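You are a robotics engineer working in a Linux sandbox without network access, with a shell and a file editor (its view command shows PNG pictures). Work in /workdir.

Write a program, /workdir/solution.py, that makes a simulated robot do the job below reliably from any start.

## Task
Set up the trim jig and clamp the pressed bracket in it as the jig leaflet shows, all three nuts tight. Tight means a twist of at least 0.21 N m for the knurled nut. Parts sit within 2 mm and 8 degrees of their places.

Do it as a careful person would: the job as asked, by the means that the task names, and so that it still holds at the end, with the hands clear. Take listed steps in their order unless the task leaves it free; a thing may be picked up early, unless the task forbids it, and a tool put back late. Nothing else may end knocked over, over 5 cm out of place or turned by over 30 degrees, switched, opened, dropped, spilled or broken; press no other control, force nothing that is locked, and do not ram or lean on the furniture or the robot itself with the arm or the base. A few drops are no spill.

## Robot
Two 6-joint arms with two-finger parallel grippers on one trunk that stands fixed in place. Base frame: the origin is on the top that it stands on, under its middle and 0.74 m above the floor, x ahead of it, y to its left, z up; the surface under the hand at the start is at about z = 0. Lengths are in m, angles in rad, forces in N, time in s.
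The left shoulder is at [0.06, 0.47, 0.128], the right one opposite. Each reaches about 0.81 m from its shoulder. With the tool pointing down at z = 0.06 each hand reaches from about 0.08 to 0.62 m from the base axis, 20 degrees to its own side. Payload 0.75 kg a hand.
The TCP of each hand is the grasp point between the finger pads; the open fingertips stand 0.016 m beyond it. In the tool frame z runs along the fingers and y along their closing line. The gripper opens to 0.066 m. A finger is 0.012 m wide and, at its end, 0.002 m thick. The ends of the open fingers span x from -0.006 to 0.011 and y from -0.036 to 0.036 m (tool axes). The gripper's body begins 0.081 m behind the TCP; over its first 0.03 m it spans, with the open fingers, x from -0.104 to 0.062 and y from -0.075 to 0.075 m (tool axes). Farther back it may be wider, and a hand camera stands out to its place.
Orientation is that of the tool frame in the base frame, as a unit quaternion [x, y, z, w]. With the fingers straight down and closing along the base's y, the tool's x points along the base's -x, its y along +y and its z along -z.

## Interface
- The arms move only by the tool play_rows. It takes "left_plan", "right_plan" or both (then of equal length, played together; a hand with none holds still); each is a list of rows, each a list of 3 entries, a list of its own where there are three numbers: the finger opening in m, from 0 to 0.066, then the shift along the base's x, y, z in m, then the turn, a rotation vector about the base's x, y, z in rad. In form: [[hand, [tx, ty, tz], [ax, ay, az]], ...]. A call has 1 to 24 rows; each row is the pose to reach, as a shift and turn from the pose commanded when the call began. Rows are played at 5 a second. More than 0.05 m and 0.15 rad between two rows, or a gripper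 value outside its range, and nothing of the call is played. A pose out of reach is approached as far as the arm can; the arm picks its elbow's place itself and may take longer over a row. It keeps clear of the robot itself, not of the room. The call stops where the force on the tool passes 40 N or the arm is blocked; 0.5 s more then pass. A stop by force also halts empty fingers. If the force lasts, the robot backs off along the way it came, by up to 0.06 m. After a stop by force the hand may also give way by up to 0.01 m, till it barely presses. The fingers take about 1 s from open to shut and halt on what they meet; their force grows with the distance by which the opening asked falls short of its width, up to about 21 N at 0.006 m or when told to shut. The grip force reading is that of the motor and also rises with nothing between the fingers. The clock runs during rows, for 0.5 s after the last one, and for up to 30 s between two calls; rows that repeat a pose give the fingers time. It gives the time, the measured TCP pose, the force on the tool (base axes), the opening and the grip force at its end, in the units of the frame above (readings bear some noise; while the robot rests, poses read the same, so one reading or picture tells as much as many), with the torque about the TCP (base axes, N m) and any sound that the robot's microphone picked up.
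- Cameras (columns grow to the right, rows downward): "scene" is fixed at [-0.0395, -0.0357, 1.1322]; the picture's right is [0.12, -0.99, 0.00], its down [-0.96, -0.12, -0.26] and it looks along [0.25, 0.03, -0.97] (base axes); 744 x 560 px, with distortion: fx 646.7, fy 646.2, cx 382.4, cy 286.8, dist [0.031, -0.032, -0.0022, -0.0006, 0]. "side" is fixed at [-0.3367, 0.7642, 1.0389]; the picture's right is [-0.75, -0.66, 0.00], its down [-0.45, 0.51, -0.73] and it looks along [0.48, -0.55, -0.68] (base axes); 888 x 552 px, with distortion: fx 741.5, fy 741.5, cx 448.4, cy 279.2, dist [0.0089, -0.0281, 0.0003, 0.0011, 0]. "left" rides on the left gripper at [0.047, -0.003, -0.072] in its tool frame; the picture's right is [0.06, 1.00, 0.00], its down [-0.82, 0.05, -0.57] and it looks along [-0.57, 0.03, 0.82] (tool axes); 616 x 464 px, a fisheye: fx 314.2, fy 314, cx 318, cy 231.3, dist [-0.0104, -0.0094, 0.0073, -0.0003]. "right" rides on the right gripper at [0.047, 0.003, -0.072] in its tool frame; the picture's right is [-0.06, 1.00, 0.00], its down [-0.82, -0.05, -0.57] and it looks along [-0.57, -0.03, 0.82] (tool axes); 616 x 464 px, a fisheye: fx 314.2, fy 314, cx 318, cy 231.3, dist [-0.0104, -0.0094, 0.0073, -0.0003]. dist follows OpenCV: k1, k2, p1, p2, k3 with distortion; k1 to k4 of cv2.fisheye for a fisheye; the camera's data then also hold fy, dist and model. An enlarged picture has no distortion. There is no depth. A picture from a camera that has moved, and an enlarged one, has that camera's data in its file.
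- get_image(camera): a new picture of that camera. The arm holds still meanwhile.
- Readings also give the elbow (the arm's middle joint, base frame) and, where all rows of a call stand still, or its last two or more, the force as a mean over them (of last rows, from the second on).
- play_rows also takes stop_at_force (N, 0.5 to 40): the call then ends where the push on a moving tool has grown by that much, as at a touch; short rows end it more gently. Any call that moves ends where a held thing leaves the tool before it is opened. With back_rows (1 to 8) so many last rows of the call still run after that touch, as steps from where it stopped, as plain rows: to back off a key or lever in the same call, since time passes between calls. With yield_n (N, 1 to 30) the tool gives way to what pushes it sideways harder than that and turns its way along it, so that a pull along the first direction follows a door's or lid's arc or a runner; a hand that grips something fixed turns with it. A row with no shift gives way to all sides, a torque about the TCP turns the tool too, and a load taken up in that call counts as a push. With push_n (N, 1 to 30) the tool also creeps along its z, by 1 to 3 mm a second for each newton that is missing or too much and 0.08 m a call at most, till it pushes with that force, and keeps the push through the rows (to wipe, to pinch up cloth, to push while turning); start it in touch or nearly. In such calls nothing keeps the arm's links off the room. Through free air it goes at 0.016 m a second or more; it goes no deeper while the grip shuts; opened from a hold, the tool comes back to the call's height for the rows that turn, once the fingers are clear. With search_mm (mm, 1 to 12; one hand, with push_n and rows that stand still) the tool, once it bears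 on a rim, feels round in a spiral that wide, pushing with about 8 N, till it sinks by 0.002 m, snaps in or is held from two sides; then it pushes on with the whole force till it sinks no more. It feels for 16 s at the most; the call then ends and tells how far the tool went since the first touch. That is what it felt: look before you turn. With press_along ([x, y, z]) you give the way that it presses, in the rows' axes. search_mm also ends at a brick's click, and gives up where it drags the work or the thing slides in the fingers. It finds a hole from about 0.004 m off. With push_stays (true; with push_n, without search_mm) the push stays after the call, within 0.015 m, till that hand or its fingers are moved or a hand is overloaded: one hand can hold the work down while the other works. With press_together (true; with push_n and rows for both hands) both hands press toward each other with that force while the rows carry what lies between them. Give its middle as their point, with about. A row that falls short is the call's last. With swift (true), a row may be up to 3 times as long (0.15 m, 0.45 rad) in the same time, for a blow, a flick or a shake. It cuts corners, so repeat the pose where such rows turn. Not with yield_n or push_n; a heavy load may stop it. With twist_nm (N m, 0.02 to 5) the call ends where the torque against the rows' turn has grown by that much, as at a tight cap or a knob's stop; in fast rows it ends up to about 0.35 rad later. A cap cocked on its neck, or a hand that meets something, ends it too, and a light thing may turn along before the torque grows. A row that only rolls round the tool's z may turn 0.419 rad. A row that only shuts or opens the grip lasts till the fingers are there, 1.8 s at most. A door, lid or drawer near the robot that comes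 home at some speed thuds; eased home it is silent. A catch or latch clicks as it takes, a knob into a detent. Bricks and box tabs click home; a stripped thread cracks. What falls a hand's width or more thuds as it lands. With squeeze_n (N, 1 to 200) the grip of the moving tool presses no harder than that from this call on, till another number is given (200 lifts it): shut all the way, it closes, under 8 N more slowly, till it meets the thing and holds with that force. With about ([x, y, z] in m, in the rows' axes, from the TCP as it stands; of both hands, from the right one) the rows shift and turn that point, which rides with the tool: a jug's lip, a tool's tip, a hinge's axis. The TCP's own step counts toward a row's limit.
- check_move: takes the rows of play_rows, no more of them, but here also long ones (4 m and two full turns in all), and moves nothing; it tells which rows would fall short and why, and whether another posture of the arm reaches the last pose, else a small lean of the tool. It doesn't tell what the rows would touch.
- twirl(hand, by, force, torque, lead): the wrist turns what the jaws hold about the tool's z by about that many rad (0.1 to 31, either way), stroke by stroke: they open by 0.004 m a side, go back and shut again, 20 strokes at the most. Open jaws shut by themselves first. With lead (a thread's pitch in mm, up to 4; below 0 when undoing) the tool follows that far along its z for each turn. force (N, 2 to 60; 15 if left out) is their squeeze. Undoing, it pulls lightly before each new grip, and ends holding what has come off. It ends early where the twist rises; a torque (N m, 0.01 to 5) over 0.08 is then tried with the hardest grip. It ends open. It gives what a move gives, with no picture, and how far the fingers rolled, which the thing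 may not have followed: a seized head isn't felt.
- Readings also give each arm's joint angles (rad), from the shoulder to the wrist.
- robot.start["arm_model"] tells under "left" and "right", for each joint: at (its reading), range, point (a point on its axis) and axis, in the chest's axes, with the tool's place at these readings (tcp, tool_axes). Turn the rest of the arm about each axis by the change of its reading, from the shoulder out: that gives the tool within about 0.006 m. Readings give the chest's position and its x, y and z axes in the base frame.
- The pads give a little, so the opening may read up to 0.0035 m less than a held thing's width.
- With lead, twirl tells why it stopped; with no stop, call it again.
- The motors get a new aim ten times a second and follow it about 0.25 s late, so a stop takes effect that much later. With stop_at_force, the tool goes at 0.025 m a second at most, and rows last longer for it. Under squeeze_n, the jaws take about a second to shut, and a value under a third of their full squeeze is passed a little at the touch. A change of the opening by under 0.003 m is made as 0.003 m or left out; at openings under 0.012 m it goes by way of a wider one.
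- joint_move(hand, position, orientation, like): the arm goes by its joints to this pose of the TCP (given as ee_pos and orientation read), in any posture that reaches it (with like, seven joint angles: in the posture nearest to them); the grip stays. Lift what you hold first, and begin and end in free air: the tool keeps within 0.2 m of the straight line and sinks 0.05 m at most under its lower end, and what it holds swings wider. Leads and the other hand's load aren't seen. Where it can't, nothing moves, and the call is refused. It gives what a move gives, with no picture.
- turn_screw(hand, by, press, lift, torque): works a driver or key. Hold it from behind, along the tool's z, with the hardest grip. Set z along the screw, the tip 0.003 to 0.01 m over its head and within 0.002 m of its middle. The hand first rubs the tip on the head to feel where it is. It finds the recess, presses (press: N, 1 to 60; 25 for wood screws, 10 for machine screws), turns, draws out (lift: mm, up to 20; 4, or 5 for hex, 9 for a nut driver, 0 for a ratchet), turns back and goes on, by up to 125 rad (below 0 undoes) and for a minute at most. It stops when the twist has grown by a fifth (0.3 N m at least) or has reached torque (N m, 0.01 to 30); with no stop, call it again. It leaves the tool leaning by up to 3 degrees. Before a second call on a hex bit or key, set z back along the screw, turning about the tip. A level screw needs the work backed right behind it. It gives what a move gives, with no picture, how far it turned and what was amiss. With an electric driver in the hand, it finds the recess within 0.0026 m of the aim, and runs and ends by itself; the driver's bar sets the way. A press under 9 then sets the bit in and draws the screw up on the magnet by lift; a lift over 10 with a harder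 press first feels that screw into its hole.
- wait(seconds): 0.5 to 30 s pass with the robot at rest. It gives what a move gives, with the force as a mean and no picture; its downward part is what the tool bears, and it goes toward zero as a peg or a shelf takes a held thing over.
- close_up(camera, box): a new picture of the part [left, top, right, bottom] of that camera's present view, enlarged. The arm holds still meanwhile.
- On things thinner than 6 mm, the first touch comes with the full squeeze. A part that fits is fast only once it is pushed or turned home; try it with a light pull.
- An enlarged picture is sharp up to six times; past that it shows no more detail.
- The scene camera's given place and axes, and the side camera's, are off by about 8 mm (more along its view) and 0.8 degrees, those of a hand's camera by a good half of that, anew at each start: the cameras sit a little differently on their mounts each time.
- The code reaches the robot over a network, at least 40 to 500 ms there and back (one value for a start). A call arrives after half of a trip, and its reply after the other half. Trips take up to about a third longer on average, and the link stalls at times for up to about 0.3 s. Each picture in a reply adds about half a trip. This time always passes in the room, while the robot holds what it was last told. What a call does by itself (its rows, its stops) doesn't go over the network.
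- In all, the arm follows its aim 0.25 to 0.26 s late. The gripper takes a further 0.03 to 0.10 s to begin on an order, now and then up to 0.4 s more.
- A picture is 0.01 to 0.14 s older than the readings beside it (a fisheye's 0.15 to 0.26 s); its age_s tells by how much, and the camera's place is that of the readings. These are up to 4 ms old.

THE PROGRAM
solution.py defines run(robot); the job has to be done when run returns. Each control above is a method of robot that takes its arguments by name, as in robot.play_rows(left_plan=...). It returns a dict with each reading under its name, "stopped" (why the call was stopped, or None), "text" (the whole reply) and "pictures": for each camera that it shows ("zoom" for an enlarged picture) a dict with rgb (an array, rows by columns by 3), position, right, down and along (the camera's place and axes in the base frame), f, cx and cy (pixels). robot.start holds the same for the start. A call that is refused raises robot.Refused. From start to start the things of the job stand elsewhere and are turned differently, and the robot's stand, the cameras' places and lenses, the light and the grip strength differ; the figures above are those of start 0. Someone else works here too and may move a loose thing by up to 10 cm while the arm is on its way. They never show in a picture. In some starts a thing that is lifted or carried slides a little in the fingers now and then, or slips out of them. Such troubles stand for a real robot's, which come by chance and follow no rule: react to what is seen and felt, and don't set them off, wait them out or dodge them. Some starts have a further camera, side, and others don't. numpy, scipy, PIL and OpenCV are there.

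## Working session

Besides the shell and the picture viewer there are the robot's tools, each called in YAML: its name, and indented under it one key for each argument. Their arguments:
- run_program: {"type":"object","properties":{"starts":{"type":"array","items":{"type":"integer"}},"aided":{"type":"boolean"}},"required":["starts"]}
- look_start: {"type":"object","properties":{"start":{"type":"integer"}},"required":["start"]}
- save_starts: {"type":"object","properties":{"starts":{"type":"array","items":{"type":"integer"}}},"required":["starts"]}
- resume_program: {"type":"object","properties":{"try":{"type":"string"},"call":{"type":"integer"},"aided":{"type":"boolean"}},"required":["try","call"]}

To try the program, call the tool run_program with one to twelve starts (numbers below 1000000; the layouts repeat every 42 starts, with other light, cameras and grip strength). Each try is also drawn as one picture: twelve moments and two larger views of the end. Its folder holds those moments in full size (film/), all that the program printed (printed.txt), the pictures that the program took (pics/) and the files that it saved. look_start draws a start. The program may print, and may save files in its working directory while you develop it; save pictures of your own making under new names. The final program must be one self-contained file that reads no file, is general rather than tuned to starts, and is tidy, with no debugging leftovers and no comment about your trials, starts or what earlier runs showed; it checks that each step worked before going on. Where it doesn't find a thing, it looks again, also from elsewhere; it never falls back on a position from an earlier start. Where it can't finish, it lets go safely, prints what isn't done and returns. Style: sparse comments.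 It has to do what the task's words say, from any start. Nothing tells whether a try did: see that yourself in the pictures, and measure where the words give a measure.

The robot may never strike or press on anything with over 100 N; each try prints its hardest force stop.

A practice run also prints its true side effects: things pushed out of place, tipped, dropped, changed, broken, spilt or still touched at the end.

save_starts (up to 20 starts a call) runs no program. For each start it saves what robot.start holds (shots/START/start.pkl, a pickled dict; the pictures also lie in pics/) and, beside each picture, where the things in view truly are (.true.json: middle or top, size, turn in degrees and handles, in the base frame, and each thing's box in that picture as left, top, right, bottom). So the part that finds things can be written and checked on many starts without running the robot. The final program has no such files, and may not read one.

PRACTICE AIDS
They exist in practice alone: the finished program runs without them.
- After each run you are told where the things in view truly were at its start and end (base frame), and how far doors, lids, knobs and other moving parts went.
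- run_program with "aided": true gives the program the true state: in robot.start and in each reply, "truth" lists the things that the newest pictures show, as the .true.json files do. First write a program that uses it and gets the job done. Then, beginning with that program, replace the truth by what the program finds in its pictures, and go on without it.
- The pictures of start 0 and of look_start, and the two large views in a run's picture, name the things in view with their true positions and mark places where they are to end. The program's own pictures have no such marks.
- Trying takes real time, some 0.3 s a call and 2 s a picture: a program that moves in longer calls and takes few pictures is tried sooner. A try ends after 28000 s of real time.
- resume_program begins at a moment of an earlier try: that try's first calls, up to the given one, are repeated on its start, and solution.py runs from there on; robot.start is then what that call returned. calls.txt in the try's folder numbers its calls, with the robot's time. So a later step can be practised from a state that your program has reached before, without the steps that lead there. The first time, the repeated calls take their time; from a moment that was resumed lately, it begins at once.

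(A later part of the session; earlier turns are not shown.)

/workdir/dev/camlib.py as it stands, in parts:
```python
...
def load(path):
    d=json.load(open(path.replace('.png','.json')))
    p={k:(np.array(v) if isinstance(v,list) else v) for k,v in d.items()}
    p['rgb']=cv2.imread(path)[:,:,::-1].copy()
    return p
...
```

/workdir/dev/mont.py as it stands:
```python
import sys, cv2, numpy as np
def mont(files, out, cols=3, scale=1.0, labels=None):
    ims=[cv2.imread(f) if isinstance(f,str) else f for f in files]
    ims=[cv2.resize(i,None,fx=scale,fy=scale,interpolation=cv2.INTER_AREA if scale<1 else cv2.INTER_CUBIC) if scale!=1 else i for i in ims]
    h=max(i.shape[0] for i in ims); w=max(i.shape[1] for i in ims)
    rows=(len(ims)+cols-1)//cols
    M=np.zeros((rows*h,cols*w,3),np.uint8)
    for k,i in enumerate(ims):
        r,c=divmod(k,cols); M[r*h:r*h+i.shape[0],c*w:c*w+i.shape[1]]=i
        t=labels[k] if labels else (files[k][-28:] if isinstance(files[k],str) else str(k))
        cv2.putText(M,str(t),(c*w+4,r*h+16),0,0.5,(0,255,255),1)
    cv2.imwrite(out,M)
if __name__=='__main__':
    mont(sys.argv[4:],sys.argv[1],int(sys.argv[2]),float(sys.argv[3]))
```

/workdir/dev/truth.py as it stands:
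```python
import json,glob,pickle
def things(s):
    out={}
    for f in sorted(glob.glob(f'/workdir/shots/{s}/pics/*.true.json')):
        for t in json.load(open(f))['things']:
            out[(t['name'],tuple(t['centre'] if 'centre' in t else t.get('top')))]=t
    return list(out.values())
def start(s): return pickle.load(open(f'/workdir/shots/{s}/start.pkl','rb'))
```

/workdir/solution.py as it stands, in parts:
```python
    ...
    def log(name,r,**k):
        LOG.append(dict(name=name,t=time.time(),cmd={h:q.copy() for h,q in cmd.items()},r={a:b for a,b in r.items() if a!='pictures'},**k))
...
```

```bash
cd /workdir
cat > dev/build.py <<'E'
import sys,glob,os
os.chdir('/workdir')
parts=sorted(glob.glob('src/*.py'))
src='\n\n'.join(open(f).read().rstrip('\n')+'\n' for f in parts)
open('dev/lib.py','w').write(src)
for f in sys.argv[1:]: src+='\n\n'+open(f).read()
open('solution.py','w').write(src)
compile(src,'solution.py','exec'); print(len(src.splitlines()),'lines')
E
cat > src/00_head.py <<'E'
"""Sets up the trim jig and clamps the bracket in it, in the leaflet's order."""
import cv2
import numpy as np
from scipy.optimize import least_squares
from scipy.spatial.transform import Rotation

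MM = 1e-3
X, Y, Z = np.eye(3)
DOWN = np.diag([-1.0, 1.0, -1.0])


class Trouble(Exception):
    """A step did not work out."""


# ---------------------------------------------------------------- poses

def unit(v):
    return v / np.maximum(np.linalg.norm(v, axis=-1, keepdims=True), 1e-12)


def turn(w):
    return Rotation.from_rotvec(w).as_matrix()


def turn_of(R):
    return Rotation.from_matrix(R).as_rotvec()


def spin(axis, a):
    """Rotation(s) by a about coordinate axis 0, 1 or 2."""
    a = np.asarray(a, float)
    R = np.zeros(a.shape + (3, 3))
    i, j = (axis + 1) % 3, (axis + 2) % 3
    R[..., axis, axis] = 1
    R[..., i, i] = R[..., j, j] = np.cos(a)
    R[..., j, i] = np.sin(a)
    R[..., i, j] = -np.sin(a)
    return R


def pose(p=(0, 0, 0), R=np.eye(3)):
    p, R = np.asarray(p, float), np.asarray(R, float)
    T = np.zeros(np.broadcast_shapes(p.shape[:-1], R.shape[:-2]) + (4, 4))
    T[..., :3, :3], T[..., :3, 3], T[..., 3, 3] = R, p, 1
    return T


def flat(x, y, yaw, z=0.0):
    return pose((x, y, z), spin(2, yaw))


def inv(T):
    Rt = np.swapaxes(T[..., :3, :3], -1, -2)
    return pose(-(Rt @ T[..., :3, 3:])[..., 0], Rt)


def apply(T, P):
    return np.asarray(P) @ T[:3, :3].T + T[:3, 3]


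def shifted(T, d):
    return pose(T[..., :3, 3] + d, T[..., :3, :3])


def twist(x):
    return pose(x[:3], turn(x[3:6]))


def yaw_of(T):
    return np.arctan2(T[1, 0], T[0, 0])


def angle(a, b):
    return np.arccos(np.clip(unit(a) @ unit(b), -1, 1))


def frame_along(z, x=X):
    """Rotation whose third axis is z and whose first axis is nearest to x."""
    z = unit(np.asarray(z, float))
    y = np.cross(z, x if abs(unit(x) @ z) < 0.999 else Y)
    y = unit(y)
    return np.column_stack([np.cross(y, z), y, z])
E
cat > src/10_arm.py <<'E'
# ---------------------------------------------------------------- arms

UPPER, CRANK, FOREARM, HAND = 0.3, 0.0595, 0.3, 0.1998
Q_LOW = np.array([-2.6, -1.5, 0.50, -2.2, 0.22, -2.93])
Q_HIGH = np.array([2.6, 1.16, 2.85, 2.2, 2.10, 2.93])
OPEN = 0.066


class Arm:
    """One arm. Joint angles and poses are the true ones: the readings plus calibrated offsets."""

    def __init__(self, robot, name):
        self.robot, self.name = robot, name
        start = robot.start
        model = start['arm_model'][name]
        chest = np.array(start['chest position'])
        self.base = np.array(model['point'][1]) + np.round(chest, 3)
        self.side = np.sign(self.base[1])
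        self.signs = np.array([-1, 1, 1, -1, 1, -1.0]) if model['axis'][0][2] < 0 else np.ones(6)
        tool = pose(np.array(model['tcp']) + chest, np.array(model['tool_axes']).T)
        self.nominal_mount = inv(tool) @ given_pose(start['pictures'][name])
        self.nominal_mount[:3, :3] = Rotation.from_matrix(self.nominal_mount[:3, :3]).as_matrix()
        self.offsets, self.mount_error = np.zeros(6), np.zeros(6)
        self.opening = start[name + '_grip_width']
        self.ripple = np.zeros(6)
        self.aim = None
        self.load = 0.0
        self.read(start)

    def links(self, q):
        """Frames of the upper arm, the forearm and the tool."""
        R1 = spin(2, q[..., 0]) @ spin(1, q[..., 1])
        R2 = R1 @ spin(1, q[..., 2])
        R = R2 @ spin(2, q[..., 3]) @ spin(1, q[..., 4]) @ spin(2, q[..., 5])
        elbow = self.base + R1 @ np.array([CRANK, 0, UPPER])
        tcp = elbow + R2[..., 2] * FOREARM + R[..., 2] * HAND
        return pose(self.base, R1), pose(elbow, R2), pose(tcp, R)

    def fk(self, q):
        return self.links(np.asarray(q))[2]

    def ik(self, T):
        """Joint angles for pose(s) T, and their distance from the nearest limit."""
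        R = T[..., :3, :3]
        w = T[..., :3, 3] - R[..., 2] * HAND - self.base
        upper, crank = np.hypot(UPPER, CRANK), np.arctan2(CRANK, UPPER)
        cos = ((w ** 2).sum(-1) - upper ** 2 - FOREARM ** 2) / (2 * upper * FOREARM)
        bend = np.arccos(np.clip(cos, -1, 1))
        q0 = np.arctan2(w[..., 1], w[..., 0])
        q1 = (np.arctan2(np.hypot(w[..., 0], w[..., 1]), w[..., 2]) - crank
              - np.arctan2(FOREARM * np.sin(bend), upper + FOREARM * np.cos(bend)))
        M = np.swapaxes(spin(2, q0) @ spin(1, q1 + bend + crank), -1, -2) @ R
        q = np.stack([q0, q1, bend + crank, np.arctan2(M[..., 1, 2], M[..., 0, 2]),
                      np.arccos(np.clip(M[..., 2, 2], -1, 1)),
                      np.arctan2(M[..., 2, 1], -M[..., 2, 0])], -1)
        return q, np.minimum(q - Q_LOW, Q_HIGH - q).min(-1)

    def jacobian(self, q, point=None):
        _, fore, tool = self.links(q)
        point = tool[:3, 3] if point is None else point
        wrist = fore[:3, 3] + fore[:3, 2] * FOREARM
        axes = np.array([Z, fore[:3, 1], fore[:3, 1], fore[:3, 2],
                         fore[:3, :3] @ spin(2, q[3])[:, 1], tool[:3, 2]])
        pivots = np.array([self.base, self.base, fore[:3, 3], wrist, wrist, wrist])
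        return np.vstack([np.cross(axes, point - pivots).T, axes.T])

    @property
    def q(self):
        return self.reading + self.offsets

    @property
    def tool(self):
        return self.fk(self.q)

    @property
    def mount(self):
        return pose(self.mount_error[:3]) @ self.nominal_mount @ pose(R=turn(self.mount_error[3:]))

    def read(self, reply):
        q = np.delete(reply[self.name + '_joint angles'], 2) * self.signs
        J = self.jacobian(q)[:3]
        miss = reply[self.name + '_ee_pos'] - self.fk(q)[:3, 3]
        self.reading = q + np.linalg.solve(J.T @ J + 0.02 * np.eye(6), J.T @ miss)
        self.width = reply[self.name + '_grip_width']
        self.force = np.array(reply[self.name + '_ft_force'])
        self.reply = reply

    def slack(self, q):
        """How far each joint hangs from its aim under gravity, and half its dead band."""
        upper, fore, tool = self.links(q)
        out = spin(2, q[0])[:, 0]
        elbow, tip = (fore[:3, 3] - self.base) @ out, (tool[:3, 3] - self.base) @ out
        wrist = elbow + FOREARM * fore[:3, 2] @ out
        torque = 9.81 * (0.65 * elbow + 0.845 * wrist + 0.30 * tip) - 6.0
        sag = np.array([0.3, 22.5 + 3.3 * torque, 6.0, 0.5, 0.3, 0.3]) * MM
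        band = np.array([3.2, 19.5 + 2.0 * torque, 8.0, 3.0, 3.6, 3.4]) * MM
        return sag + self.give(q, -9.81 * self.load * Z), band

    def give(self, q, force, point=None):
        """Joint deflection under a force on the tool."""
        return self.jacobian(q, point)[:3].T @ force / np.array([250, 265, 227, 80, 90, 60.0])

    def sync(self, q):
        """Goes to q by an absolute move, after which the commanded pose is known."""
        aim = q - self.offsets - self.slack(q)[0]
        T = self.fk(aim)
        self.read(self.robot.joint_move(
            hand=self.name, position=T[:3, 3].tolist(), like=np.insert(aim * self.signs, 2, 0).tolist(),
            orientation=Rotation.from_matrix(T[:3, :3]).as_quat().tolist()))
        self.aim, self.ripple = aim, np.zeros(6)

    def play(self, aims, openings=None, **options):
        """Plays joint aims as rows. Returns why the call was stopped, or None."""
        openings = [self.opening] * len(aims) if openings is None else openings
        steps, last = [], self.aim
        for aim, opening in zip(aims, openings):
            A, B = self.fk(last), self.fk(aim)
            n = int(max(np.linalg.norm(B[:3, 3] - A[:3, 3]) / 0.048,
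                        np.linalg.norm(turn_of(B[:3, :3] @ A[:3, :3].T)) / 0.144)) + 1
            steps += [(last + (aim - last) * (i + 1) / n, opening) for i in range(n)]
            last = aim
        for i in range(0, len(steps), 24):
            A, chunk = self.fk(self.aim), steps[i:i + 24]
            rows = [[float(opening), (B[:3, 3] - A[:3, 3]).tolist(), turn_of(B[:3, :3] @ A[:3, :3].T).tolist()]
                    for B, opening in ((self.fk(aim), opening) for aim, opening in chunk)]
            self.read(self.robot.play_rows(**{self.name + '_plan': rows}, **options))
            self.aim, self.opening = chunk[-1]
            if self.reply['stopped']:
                self.aim = self.reading - self.slack(self.q)[0]
                return self.reply['stopped']
        return None

    def follow(self, path, opening=None, hold=1, push=None):
        """Follows joint waypoints, leading each joint by its dead band, then eases off so that it rests."""
        aims, last, way = [], self.q, np.zeros(6)
        for q in path:
            step = q - last
            moving = np.abs(step) > 0.4 * MM
            way = np.where(moving, np.sign(step), way)
            sag, band = self.slack(q)
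            if not aims:
                aims.append(last - self.offsets - self.slack(last)[0] - self.ripple + 0.8 * way * band)
            aims.append(q - self.offsets - sag - self.ripple + way * band)
            last = np.where(moving, q, last)
        if push is not None:
            aims += [aims[-1] + self.give(q, push) * f for f in (0.5, 1.0)]
        rest = q - self.offsets - sag - self.ripple + 0.3 * way * band
        aims += [aims[-1]] * hold + [rest]
        stopped = self.play(aims, None if opening is None else [opening] * len(aims))
        if push is None and not stopped:
            self.ripple = np.clip(self.ripple + (self.q - q) * np.abs(way), -10 * MM, 10 * MM)
        return stopped

    def line(self, T, step=0.03):
        """Joint waypoints on the straight line to pose T."""
        A = self.tool
        d, w = T[:3, 3] - A[:3, 3], turn_of(T[:3, :3] @ A[:3, :3].T)
        n = int(max(np.linalg.norm(d) / step, np.linalg.norm(w) / (3 * step))) + 1
        f = np.arange(1, n + 1)[:, None] / n
        q, margin = self.ik(pose(A[:3, 3] + f * d, turn(f * w) @ A[:3, :3]))
        if margin.min() < -0.09:
            raise Trouble('a pose is out of reach')
        return list(q)

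    def settle(self, T, point=(0, 0, 0), across=0.35 * MM, along=1.0 * MM, lean=0.012, tries=7):
        """Small corrections till the given point of the tool is where pose T puts it."""
        goal = apply(T, point)
        for _ in range(tries):
            here = apply(self.tool, point)
            miss, w = goal - here, turn_of(T[:3, :3] @ self.tool[:3, :3].T)
            level = abs(miss[2]) < along
            if np.hypot(*miss[:2]) < across and level and np.linalg.norm(w) < lean:
                return True
            weight = np.r_[1 / across, 1 / across, 1 / along, [1.5 / lean] * 3]
            J, error = self.jacobian(self.q, here) * weight[:, None], np.r_[miss, w] * weight
            # The big joints stick and slip most, so the wrist does it alone where it can.
            for joints in ([3, 4, 5], [0, 3, 4, 5], [1, 3, 4, 5], [0, 1, 3, 4, 5], [0, 1, 2, 3, 4, 5]):
                step = np.zeros(6)
                step[joints] = np.linalg.lstsq(J[:, joints], error, rcond=None)[0]
                if np.linalg.norm(J @ step - error) < 0.9:
                    break
            if self.follow([self.q + step]):
                break
        return False

    def grip(self, opening, **options):
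        return self.play([self.aim], [opening], **options)
E
cat > src/20_view.py <<'E'
# ---------------------------------------------------------------- pictures

def given_pose(picture):
    return pose(picture['position'], np.column_stack([picture[k] for k in ('right', 'down', 'along')]))


class View:
    """A picture with its camera's pose. For a hand's camera the pose follows the arm's calibration."""

    def __init__(self, picture, arm=None):
        self.rgb, self.arm = picture['rgb'], arm
        self.size = np.array(self.rgb.shape[1::-1])
        self.f = np.array([picture['f'], picture.get('fy', picture['f'])])
        self.centre = np.array([picture['cx'], picture['cy']])
        self.model, self.dist = picture.get('model'), picture.get('dist')
        self.T = given_pose(picture)
        self.cache = {}
        if arm:
            self.reading, self.width = arm.ik(self.T @ inv(arm.nominal_mount))[0], arm.width
            self.update()

    def update(self):
        self.tool = self.arm.fk(self.reading + self.arm.offsets)
        self.T = self.tool @ self.arm.mount

    @property
    def eye(self):
        return self.T[:3, 3]

    def project(self, P, T=None):
        T = self.T if T is None else T
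        C = (np.asarray(P) - T[:3, 3]) @ T[:3, :3]
        if self.model == 'fisheye':
            r = np.maximum(np.hypot(C[..., 0], C[..., 1]), 1e-9)
            a = np.minimum(np.arctan2(r, C[..., 2]), 1.5)
            k, s = self.dist, a * a
            xy = C[..., :2] * (a * (1 + s * (k[0] + s * (k[1] + s * (k[2] + s * k[3])))) / r)[..., None]
        else:
            xy = C[..., :2] / np.maximum(C[..., 2:], 1e-4)
            if self.model:
                k1, k2, p1, p2, k3 = self.dist
                x, y, s = xy[..., 0], xy[..., 1], np.minimum((xy ** 2).sum(-1), 1.2)
                g = 1 + s * (k1 + s * (k2 + s * k3))
                xy = np.stack([x * g + 2 * p1 * x * y + p2 * (s + 2 * x * x),
                               y * g + 2 * p2 * x * y + p1 * (s + 2 * y * y)], -1)
        return xy * self.f + self.centre

    def rays(self, uv):
        uv = np.asarray(uv, float).reshape(-1, 1, 2)
        K = np.array([[self.f[0], 0, self.centre[0]], [0, self.f[1], self.centre[1]], [0, 0, 1]])
        undistort = cv2.fisheye.undistortPoints if self.model == 'fisheye' else cv2.undistortPoints
        xy = undistort(uv, K, np.array(self.dist, float) if self.model else None).reshape(-1, 2)
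        return unit(np.c_[xy, np.ones(len(xy))]) @ self.T[:3, :3].T

    def inside(self, uv, margin=2):
        ok = ((uv >= margin) & (uv <= self.size - 1 - margin)).all(-1)
        if self.model == 'fisheye':
            ok &= np.linalg.norm((uv - self.centre) / self.f, axis=-1) < 1.02
        return ok

    def scale(self, p):
        """Pixels per metre at point p."""
        return self.f[0] / np.linalg.norm(p - self.eye)

    def grey(self):
        return cv2.GaussianBlur(self.rgb.astype(np.float32).mean(2), (0, 0), 0.6)


def sample(image, uv):
    """Bilinear samples of an image at pixel places of shape (n, m, 2)."""
    uv = np.asarray(uv, np.float32)
    return cv2.remap(image, uv[..., 0], uv[..., 1], cv2.INTER_LINEAR, borderMode=cv2.BORDER_REPLICATE)


def disc(n):
    return cv2.getStructuringElement(cv2.MORPH_ELLIPSE, (int(n) | 1, int(n) | 1))


def plan_view(view, image, low, high, z, cell):
    """The image as seen from above on the level z; rows run along x, columns along y."""
    xs, ys = (np.arange(a, b, cell) for a, b in zip(low, high))
    P = np.stack(np.broadcast_arrays(xs[:, None], ys[None], z), -1)
    uv = view.project(P)
    return sample(image, uv), view.inside(uv)


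def best_match(score, points, low, cell, yaws):
    """The place and yaw at which the given plane points collect the highest mean score."""
    pad = int(np.linalg.norm(points[:, :2], axis=1).max() / cell) + 2
    padded = np.pad(score, pad)
    best = (-np.inf, None)
    for yaw in yaws:
        total = np.zeros_like(score)
        for i, j in np.round(points @ spin(2, yaw)[:2].T / cell).astype(int) + pad:
            total += padded[i:i + score.shape[0], j:j + score.shape[1]]
        at = np.unravel_index(total.argmax(), total.shape)
        if total[at] / len(points) > best[0]:
            best = total[at] / len(points), flat(*(np.array(low) + np.array(at) * cell), yaw)
    return best
E
cat > src/30_calib.py <<'E'
# ---------------------------------------------------------------- calibration

PLATE_TOP = 18 * MM
PLATE_HOLES = np.array([(x, y, 18) for x in (-96, -32, 32, 96) for y in (-96, -48, 0, 48, 96)]
                       + [(0, 128, 18), (0, -128, 18)]) * MM


def hole_map(view, low, high, z, cell=1.5 * MM):
    """How much each place on the level z looks like the middle of a dark hole."""
    grey, seen = plan_view(view, np.log(view.grey() + 4), low, high, z, cell)
    core = cv2.GaussianBlur(grey, (0, 0), 2.5 * MM / cell)
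    ring = disc(26 * MM / cell).astype(np.float32)
    ring[cv2.distanceTransform(np.pad(ring, 1).astype(np.uint8), cv2.DIST_L2, 3)[1:-1, 1:-1] > 1.5] = 0
    darkest = cv2.erode(cv2.GaussianBlur(grey, (0, 0), 1.0), ring.astype(np.uint8))
    return cv2.GaussianBlur(np.clip(darkest - core, 0, 0.4) * seen / 0.4, (0, 0), 1.5 * MM / cell)


def find_plate(view):
    low, high, cell = (0.05, -0.55), (0.65, 0.4), 2 * MM
    return best_match(hole_map(view, low, high, PLATE_TOP, cell).astype(np.float32), PLATE_HOLES, low, cell,
                      np.radians(np.arange(-30, 30.1, 1.5)))


def dark_spots(view, size):
    """Middles of the dark, round spots of about the given size in pixels."""
    grey = view.grey()
    around = cv2.morphologyEx(grey, cv2.MORPH_CLOSE, disc(2 * size))
    n, labels, stats, middles = cv2.connectedComponentsWithStats((grey < 0.68 * around).astype(np.uint8))
    spots = []
    for i in np.flatnonzero((stats[:, 4] > max(12, 0.08 * size ** 2)) & (stats[:, 4] < 2 * size ** 2)):
        x, y, w, h, area = stats[i]
        spread = np.linalg.eigvalsh(np.cov(np.nonzero(labels[y:y + h, x:x + w] == i)))
        if area > 0.95 * 4 * np.pi * np.sqrt(max(spread.prod(), 0)) and spread[1] < 4 * spread[0]:
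            spots.append(middles[i])
    spots = np.reshape(spots, (-1, 2))
    return spots[view.inside(spots, size * 0.7)]


def match_holes(view, holes, doubt):
    """Pairs holes with dark spots in a view whose direction is off by up to doubt (rad)."""
    spots = dark_spots(view, min(14 * MM * view.f[0] / abs(view.eye[2] - PLATE_TOP), 60))
    best = (0, np.zeros(0, int), np.zeros((0, 2)))
    if len(spots) < 5:
        return best[1:]
    seen, known = view.rays(spots), unit(holes - view.eye)
    spacing = 0.048 * view.scale(holes.mean(0))
    tried = []
    for j, i in zip(*np.nonzero(seen @ known.T > np.cos(doubt))):
        w = np.cross(seen[j], known[i]) @ view.T[:3, :3]
        if any(np.linalg.norm(w - old) < 0.015 for old in tried):
            continue
        tried.append(w)
        x = np.r_[0, 0, 0, w]
        for reach in (0.25 * spacing, 0.15 * spacing, 0.08 * spacing, 2.0, 1.0):
            uv = view.project(holes, view.T @ twist(x))
            gaps = np.linalg.norm(uv[:, None] - spots, axis=2)
            found = np.flatnonzero(gaps.min(1) < reach)
            if len(found) < 5:
                break
            paired = spots[gaps.argmin(1)[found]]
            J = np.stack([(view.project(holes[found], view.T @ twist(x + d)) - uv[found]).ravel() / 1e-5
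                          for d in np.eye(6) * 1e-5], 1)
            x = x + np.linalg.solve(J.T @ J + np.diag([300] * 3 + [10] * 3), J.T @ (paired - uv[found]).ravel())
        else:
            score = len(found) - np.linalg.norm(x[:3]) / 0.02 - np.linalg.norm(x[3:]) / 0.08
            if score > best[0]:
                best = score, found, paired
    return best[1:]


class Calibration:
    """Fits joint offsets, camera mounts and the plate's place to the plate's holes as the hands see them."""

    def __init__(self, arms, plate):
        self.arms, self.plate, self.sightings = arms, plate, []
        self.prior = np.r_[plate[:2, 3], yaw_of(plate), np.zeros(12 * len(arms))]
        one_arm = [0.03, 0.006, 0.006, 0.04, 0.01, 0.04, 0.006, 0.006, 0.008, 0.007, 0.007, 0.007]
        self.spread = np.r_[0.015, 0.015, 0.02, one_arm * len(arms)]
        self.x = self.prior.copy()

    def use(self, x):
        self.plate = flat(*x[:3])
        for arm, values in zip(self.arms, x[3:].reshape(-1, 12)):
            arm.offsets, arm.mount_error = values[:6].copy(), values[6:].copy()
        for view, _, _ in self.sightings:
            view.update()

    def misses(self):
        return [view.project(apply(self.plate, holes)) - spots for view, holes, spots in self.sightings]

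    def add(self, view, doubt):
        found, spots = match_holes(view, apply(self.plate, PLATE_HOLES), doubt)
        if len(found) < 7:
            return False
        self.sightings.append((view, PLATE_HOLES[found], spots))
        before = self.x
        self.fit()
        if max(np.median(np.linalg.norm(m, axis=1)) for m in self.misses()) > 1.5:
            self.sightings.pop()
            self.x = before
            self.use(before)
            view.update()
            return False
        return True

    def fit(self):
        def residuals(x):
            self.use(x)
            misses = np.concatenate(self.misses()).ravel() / 0.5
            return np.r_[misses / (1 + misses ** 2 / 4) ** 0.25, (x - self.prior) / self.spread]

        self.x = least_squares(residuals, self.x, x_scale=self.spread, max_nfev=15, ftol=1e-4).x
        self.use(self.x)
E
cat > dev/devlog.py <<'E'
import pickle, time
class Spy:
    def __init__(s,robot): s._r=robot; s.start=robot.start; s.Refused=robot.Refused; s.n=0; s.truth=robot.start.get('truth')
    def __getattr__(s,k):
        f=getattr(s._r,k)
        def g(**a):
            r=f(**a); s.n+=1
            if r.get('truth'): s.truth=r['truth']
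            if 'clock' in r: s.clock=r['clock']
            return r
        return g
def dump_views(views,name,**extra):
    out=[]
    for v in views:
        d={k:x for k,x in v.__dict__.items() if k not in('arm','cache','rgb')}
        d['png']=cv2.imencode('.png',v.rgb)[1]; d['hand']=v.arm.name if v.arm else None; out.append(d)
    pickle.dump(dict(views=out,**extra),open(name,'wb'))
np.set_printoptions(precision=2,suppress=True,linewidth=170)
E
cat > dev/t1.py <<'E'
def run(robot):
    robot=Spy(robot)
    arms=[Arm(robot,'left'),Arm(robot,'right')]
    def look(a,box=None):
        r=robot.close_up(camera=a.name,box=box) if box else robot.get_image(camera=a.name)
        return View(r['pictures']['zoom' if box else a.name],a)
    park=lambda a:a.ik(pose(a.base*[1,1,0]+[0.22,0,0.25],DOWN))[0]
    def go(a,q): 
        s=a.follow([a.q+(q-a.q)*f for f in (0.25,0.5,0.75,1)])
        if s: print('stop',s)
    for a in arms: a.sync(park(a))
    sc=View(robot.get_image(camera='scene')['pictures']['scene'])
    s,plate=find_plate(sc); print('plate',s,plate[:2,3],yaw_of(plate))
    cal=Calibration(arms,plate); views=[sc]
    for a in arms:
        for k,(dx,dy,z,yaw,tx,ty) in enumerate([(0,0.1,0.22,0,0,0),(0,0.1,0.15,-1.2,0,0),(0,0.06,0.12,1.2,0,0),(0,0.06,0.12,2.6,0,0),(-0.04,0.0,0.12,0,-0.5,0),(0.0,0.1,0.12,0,0,0.5),(-0.03,0.12,0.12,-0.5,0,-0.5)]):
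            p=plate[:3,3]+[dx,dy*a.side,z]; az=np.arctan2(*(p-a.base)[1::-1])
            R=spin(2,az)@spin(0,ty)@spin(1,tx)@spin(2,yaw*a.side)@DOWN
            while a.ik(pose(p,R))[1]<0.0 and np.linalg.norm((p-a.base)[:2])>0.3: p=p-0.01*spin(2,az)[:,0]
            go(a,a.ik(pose(p,R))[0]); e0=a.tool[:3,3]-p
            v=look(a); views.append(v); t=time.process_time(); ok=cal.add(v,0.2 if k<2 else 0.1)
            print(a.name,k,ok,len(cal.sightings[-1][1]),np.array([np.median(np.linalg.norm(m,axis=1)) for m in cal.misses()][-7:]),round(time.process_time()-t,1),e0*1000)
        print(a.offsets*1000,a.mount_error*1000,cal.x[:3]*1000)
        rng=np.random.default_rng(1); st=[]
        for k in range(10):
            p=apply(cal.plate,[rng.uniform(-0.1,0.03),a.side*rng.uniform(0.06,0.12),0.11]); T=pose(p,spin(2,rng.uniform(-1,1))@DOWN)
            if a.ik(T)[1]<0: continue
            go(a,a.ik(shifted(T,[0,0,0.03]))[0]); a.follow(a.line(T)); e0=a.tool[:3,3]-p; n=robot.n; ok=a.settle(T); n=robot.n-n; e1=a.tool[:3,3]-p
            a.read(robot.wait(seconds=1)); e2=a.tool[:3,3]-p
            a.follow(a.line(shifted(T,[0,0,-0.015]),0.008)); print(ok,n,e0*1000,e1*1000,e2*1000,(a.tool[:3,3]-p+[0,0,0.015])*1000)
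        views+= [look(a),look(a,[208,0,408,150]),look(a,[170,100,470,326])]
        print(np.round(views[-1].T-views[-3].T,4)[:3].ravel(),views[-1].f,views[-1].centre)
        go(a,a.ik(shifted(a.tool,[0,0,0.1]))[0] if a.ik(shifted(a.tool,[0,0,0.1]))[1]>0 else a.ik(shifted(a.tool,[0,0,0.05]))[0]); go(a,park(a))
    L,Rr=arms; n0=len(views); tools=[]
    # gripper silhouettes
    go(Rr,Rr.ik(pose([0.27,-0.13,0.22],spin(2,np.pi/2)@spin(1,-0.35)@DOWN))[0])
    for k,(yaw,tilt) in enumerate([(y,0) for y in np.arange(-2.8,2.9,np.pi/8)]+[(y,-1.0) for y in np.arange(-2.8,2.9,np.pi/4)]):
        q=L.ik(pose([0.27,0.15,0.13 if tilt==0 else 0.17],spin(2,-1.1)@spin(1,tilt)@DOWN))[0]; q[5]=yaw
        go(L,q); views.append(look(Rr)); tools.append((L.reading,L.width))
    for v in views[1:]: v.update()
    dump_views(views,'views.pkl',plate=cal.plate,tools=[(L.fk(q+L.offsets),w,q+L.offsets) for q,w in tools],n0=n0,mounts={a.name:a.mount for a in arms},x=cal.x)
E
python3 dev/build.py dev/devlog.py dev/t1.py
```

```text
551 lines
```

run_program:
  starts: [1]

```text
start 1: the program ran to its end; ended at 435 s after 279 calls; force stops 0; side effects: none; picture: runs/008_start1/film.png
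truly, at the start (base frame, m): black rest button middle [0.079, 0.245, 0.016], turned 57.0 degrees; black rest button middle [0.351, 0.403, 0.016], turned -81.0 degrees; black rest button middle [0.489, 0.317, 0.016], turned 169.0 degrees; brass locating pin middle [0.091, 0.024, 0.023], turned -134.0 degrees; brass locating pin middle [0.179, 0.368, 0.023], turned -147.0 degrees; red guide post middle [0.421, 0.34, 0.036], turned 57.0 degrees; red guide post middle [0.475, 0.085, 0.036], turned 115.0 degrees; blue heel post middle [0.172, 0.197, 0.02], turned 61.0 degrees; blue heel post middle [0.225, 0.398, 0.02], turned -175.0 degrees; blue heel post middle [0.222, 0.302, 0.02], turned 36.0 degrees; pressed seat bracket middle [0.414, -0.508, 0.015], turned 22.0 degrees; clamp strap middle [0.431, -0.277, 0.02], turned -99.0 degrees; thick washer middle [0.35, -0.264, 0.017], turned -99.0 degrees; clamp strap middle [0.424, -0.322, 0.02], turned -99.0 degrees; thick washer middle [0.343, -0.309, 0.017], turned -99.0 degrees; clamp strap middle [0.416, -0.368, 0.02], turned -99.0 degrees
truly, at the end (base frame, m): black rest button middle [0.079, 0.245, 0.016], turned 57.0 degrees; black rest button middle [0.351, 0.403, 0.016], turned -81.0 degrees; black rest button middle [0.489, 0.317, 0.016], turned 169.0 degrees; brass locating pin middle [0.091, 0.024, 0.023], turned -134.0 degrees; brass locating pin middle [0.179, 0.368, 0.023], turned -147.0 degrees; red guide post middle [0.421, 0.34, 0.036], turned 57.0 degrees; red guide post middle [0.475, 0.085, 0.036], turned 115.0 degrees; blue heel post middle [0.172, 0.197, 0.02], turned 61.0 degrees; blue heel post middle [0.225, 0.398, 0.02], turned -175.0 degrees; blue heel post middle [0.222, 0.302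, 0.02], turned 36.0 degrees; pressed seat bracket middle [0.414, -0.508, 0.015], turned 22.0 degrees; clamp strap middle [0.431, -0.277, 0.02], turned -99.0 degrees; thick washer middle [0.35, -0.264, 0.017], turned -99.0 degrees; clamp strap middle [0.424, -0.322, 0.02], turned -99.0 degrees; thick washer middle [0.343, -0.309, 0.017], turned -99.0 degrees; clamp strap middle [0.416, -0.368, 0.02], turned -99.0 degrees
5.79 -52.15   1.34]
True 4 [ 0.81 -2.95  1.82] [0.18 0.04 0.14] [ 0.43 -0.25  0.33] [0.13 0.26 1.42]
False 7 [ 1.66  0.72 -2.66] [0.14 0.71 1.57] [0.19 0.53 1.72] [-0.32 -1.15 -1.87]
False 7 [ 1.72 -1.02  0.34] [-1.15  0.01 -0.42] [-1.29  0.07 -0.32] [ 0.01  0.09 -1.91]
True 2 [-1.16  1.38  1.57] [ 0.27 -0.17  0.06] [ 0.28 -0.09  0.15] [ 0.83 -0.23 -1.01]
False 7 [ 0.44 -0.63  0.44] [-0.17 -0.21  0.36] [-0.26 -0.05  0.35] [-0.75  1.28  0.87]
False 7 [1.02 1.32 0.35] [ 0.75 -1.19  1.05] [ 0.82 -1.24  1.46] [ 0.73 -2.4   0.39]
False 7 [ 0.74 -0.52  0.48] [0.22 0.03 0.6 ] [-0.14  0.1   0.49] [-0.18 -0.32 -0.22]
False 7 [0.4  2.14 1.4 ] [ 0.73 -2.01  3.71] [ 0.55 -1.94  3.68] [-0.35 -0.07  0.21]
False 7 [-0.53 -1.3  -0.53] [-0.65  0.01 -0.8 ] [-0.67 -0.05 -0.64] [-0.87  1.13 -1.68]
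False 7 [-0.84 -1.56  0.26] [ 0.43 -0.07 -1.65] [ 0.29  0.29 -1.25] [-1.41  2.77 -0.05]
[ 0.  0. -0. -0.  0. -0.  0.  0.  0.  0.  0. -0.] [552.4 552.4] [302.9 348.9]
right 0 True 19 [0.41 0.49 0.86 0.39 0.3  0.37 0.09] 0.3 [-0.59 -2.42  1.1 ]
right 1 True 16 [0.49 0.86 0.39 0.3  0.36 0.09 0.12] 0.3 [ 0.86  2.84 -0.8 ]
right 2 True 16 [0.86 0.39 0.3  0.36 0.12 0.15 0.15] 0.2 [ 0.31 -0.25 -1.52]
right 3 True 11 [0.39 0.31 0.39 0.16 0.26 0.28 0.22] 0.2 [-0.17 -0.07  2.31]
right 4 True 12 [0.32 0.41 0.19 0.31 0.22 0.19 0.17] 0.2 [ 0.4  -0.71 -2.34]
right 5 True 16 [0.42 0.18 0.35 0.2  0.2  0.17 0.21] 0.2 [-1.93 -1.52  0.91]
right 6 True 16 [0.21 0.32 0.22 0.19 0.2  0.2  0.14] 0.2 [-0.26  1.67 -2.4 ]
[ 11.59  -1.96   2.68 -40.56   1.55 -33.9 ] [ 6.71 -0.65 -6.69 -3.25 -0.37 -1.44] [334.66 -52.22  -1.63]
True 4 [ 0.32  1.68 -0.05] [-0.35 -0.    0.5 ] [-0.34 -0.08  0.58] [1.33 0.23 1.43]
True 1 [ 1.13  0.42 -0.01] [-0.12  0.01  0.06] [-0.32 -0.12  0.26] [-1.12 -0.05  0.44]
False 7 [-0.03  0.56  1.89] [-0.6  -0.43  0.55] [-0.42 -0.43  0.74] [1.56 1.68 0.25]
False 7 [1.29 0.36 1.55] [1.66 0.26 0.35] [1.66 0.45 0.54] [-1.68  0.69  0.21]
True 4 [ 0.47  1.57 -0.87] [-0.22 -0.21  0.55] [-0.17 -0.07  0.73] [-0.93 -0.05  0.12]
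False 7 [-0.05 -0.14  1.35] [ 0.29 -0.04  0.63] [0.38 0.14 0.94] [1.53 1.21 1.25]
True 2 [0.06 0.98 1.36] [0.22 0.11 0.33] [0.25 0.17 0.21] [-0.5  -0.06 -0.55]
False 7 [0.41 0.67 3.4 ] [ 1.05  0.19 -0.15] [ 0.84 -0.03 -0.28] [-1.7  -0.23 -1.26]
True 3 [0.75 1.36 1.89] [0.15 0.11 0.06] [-0.02  0.12  0.05] [-1.31 -0.51 -0.48]
True 5 [0.55 0.72 1.78] [0.25 0.25 0.69] [0.2  0.24 0.72] [0.91 0.41 1.05]
[-0. -0. -0.  0. -0.  0. -0. -0. -0. -0. -0. -0.] [552.4 552.4] [302.9 348.9]
```

```bash
cd /workdir; head -9 runs/008_start1/printed.txt; cat > dev/vload.py <<'E'
from lib import *
import pickle
np.set_printoptions(precision=2,suppress=True,linewidth=170)
class FakeArm: pass
def load_views(f):
    D=pickle.load(open(f,'rb')); out=[]
    for d in D['views']:
        v=View.__new__(View); v.__dict__.update(d); v.rgb=cv2.imdecode(d['png'],1); v.cache={}; v.arm=None
        if d['hand']: v.arm=FakeArm(); v.arm.name=d['hand']
        out.append(v)
    D['views']=out; return D
def bgr(v): return np.ascontiguousarray(v.rgb[:,:,::-1])
E
cd dev; python3 -c "
from vload import *
from mont import mont
D=load_views('../runs/008_start1/views.pkl'); V=D['views']; n=D['n0']
mont([bgr(v) for v in [V[9],V[10],V[n],V[n+4],V[n+9],V[n+17]]],'../v/m1.png',3,1)
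"
```

```text
plate 0.9314766 [ 0.33 -0.03] 0.0
left 0 True 19 [0.13] 0.1 [ 0.   -1.1   1.38]
left 1 True 15 [0.16 0.19] 0.2 [0.41 0.04 0.44]
left 2 True 14 [0.22 0.33 0.24] 0.2 [-0.52 -0.7  -0.72]
left 3 True 10 [0.29 0.37 0.29 0.36] 0.2 [1.04 0.42 1.38]
left 4 True 12 [0.29 0.34 0.48 0.81 0.25] 0.2 [-1.03  1.98 -1.24]
left 5 True 11 [0.28 0.44 0.5  0.94 0.38 0.29] 0.2 [-0.91 -1.11  0.74]
left 6 True 7 [0.28 0.41 0.49 0.86 0.39 0.3  0.36] 0.2 [ 1.79  1.31 -1.25]
[ 11.59   2.88  -3.36 -30.42   3.2   19.29] [-2.83 -1.03  8.21  0.92 -0.57  0.42] [335.79 -52.15   1.34]
```

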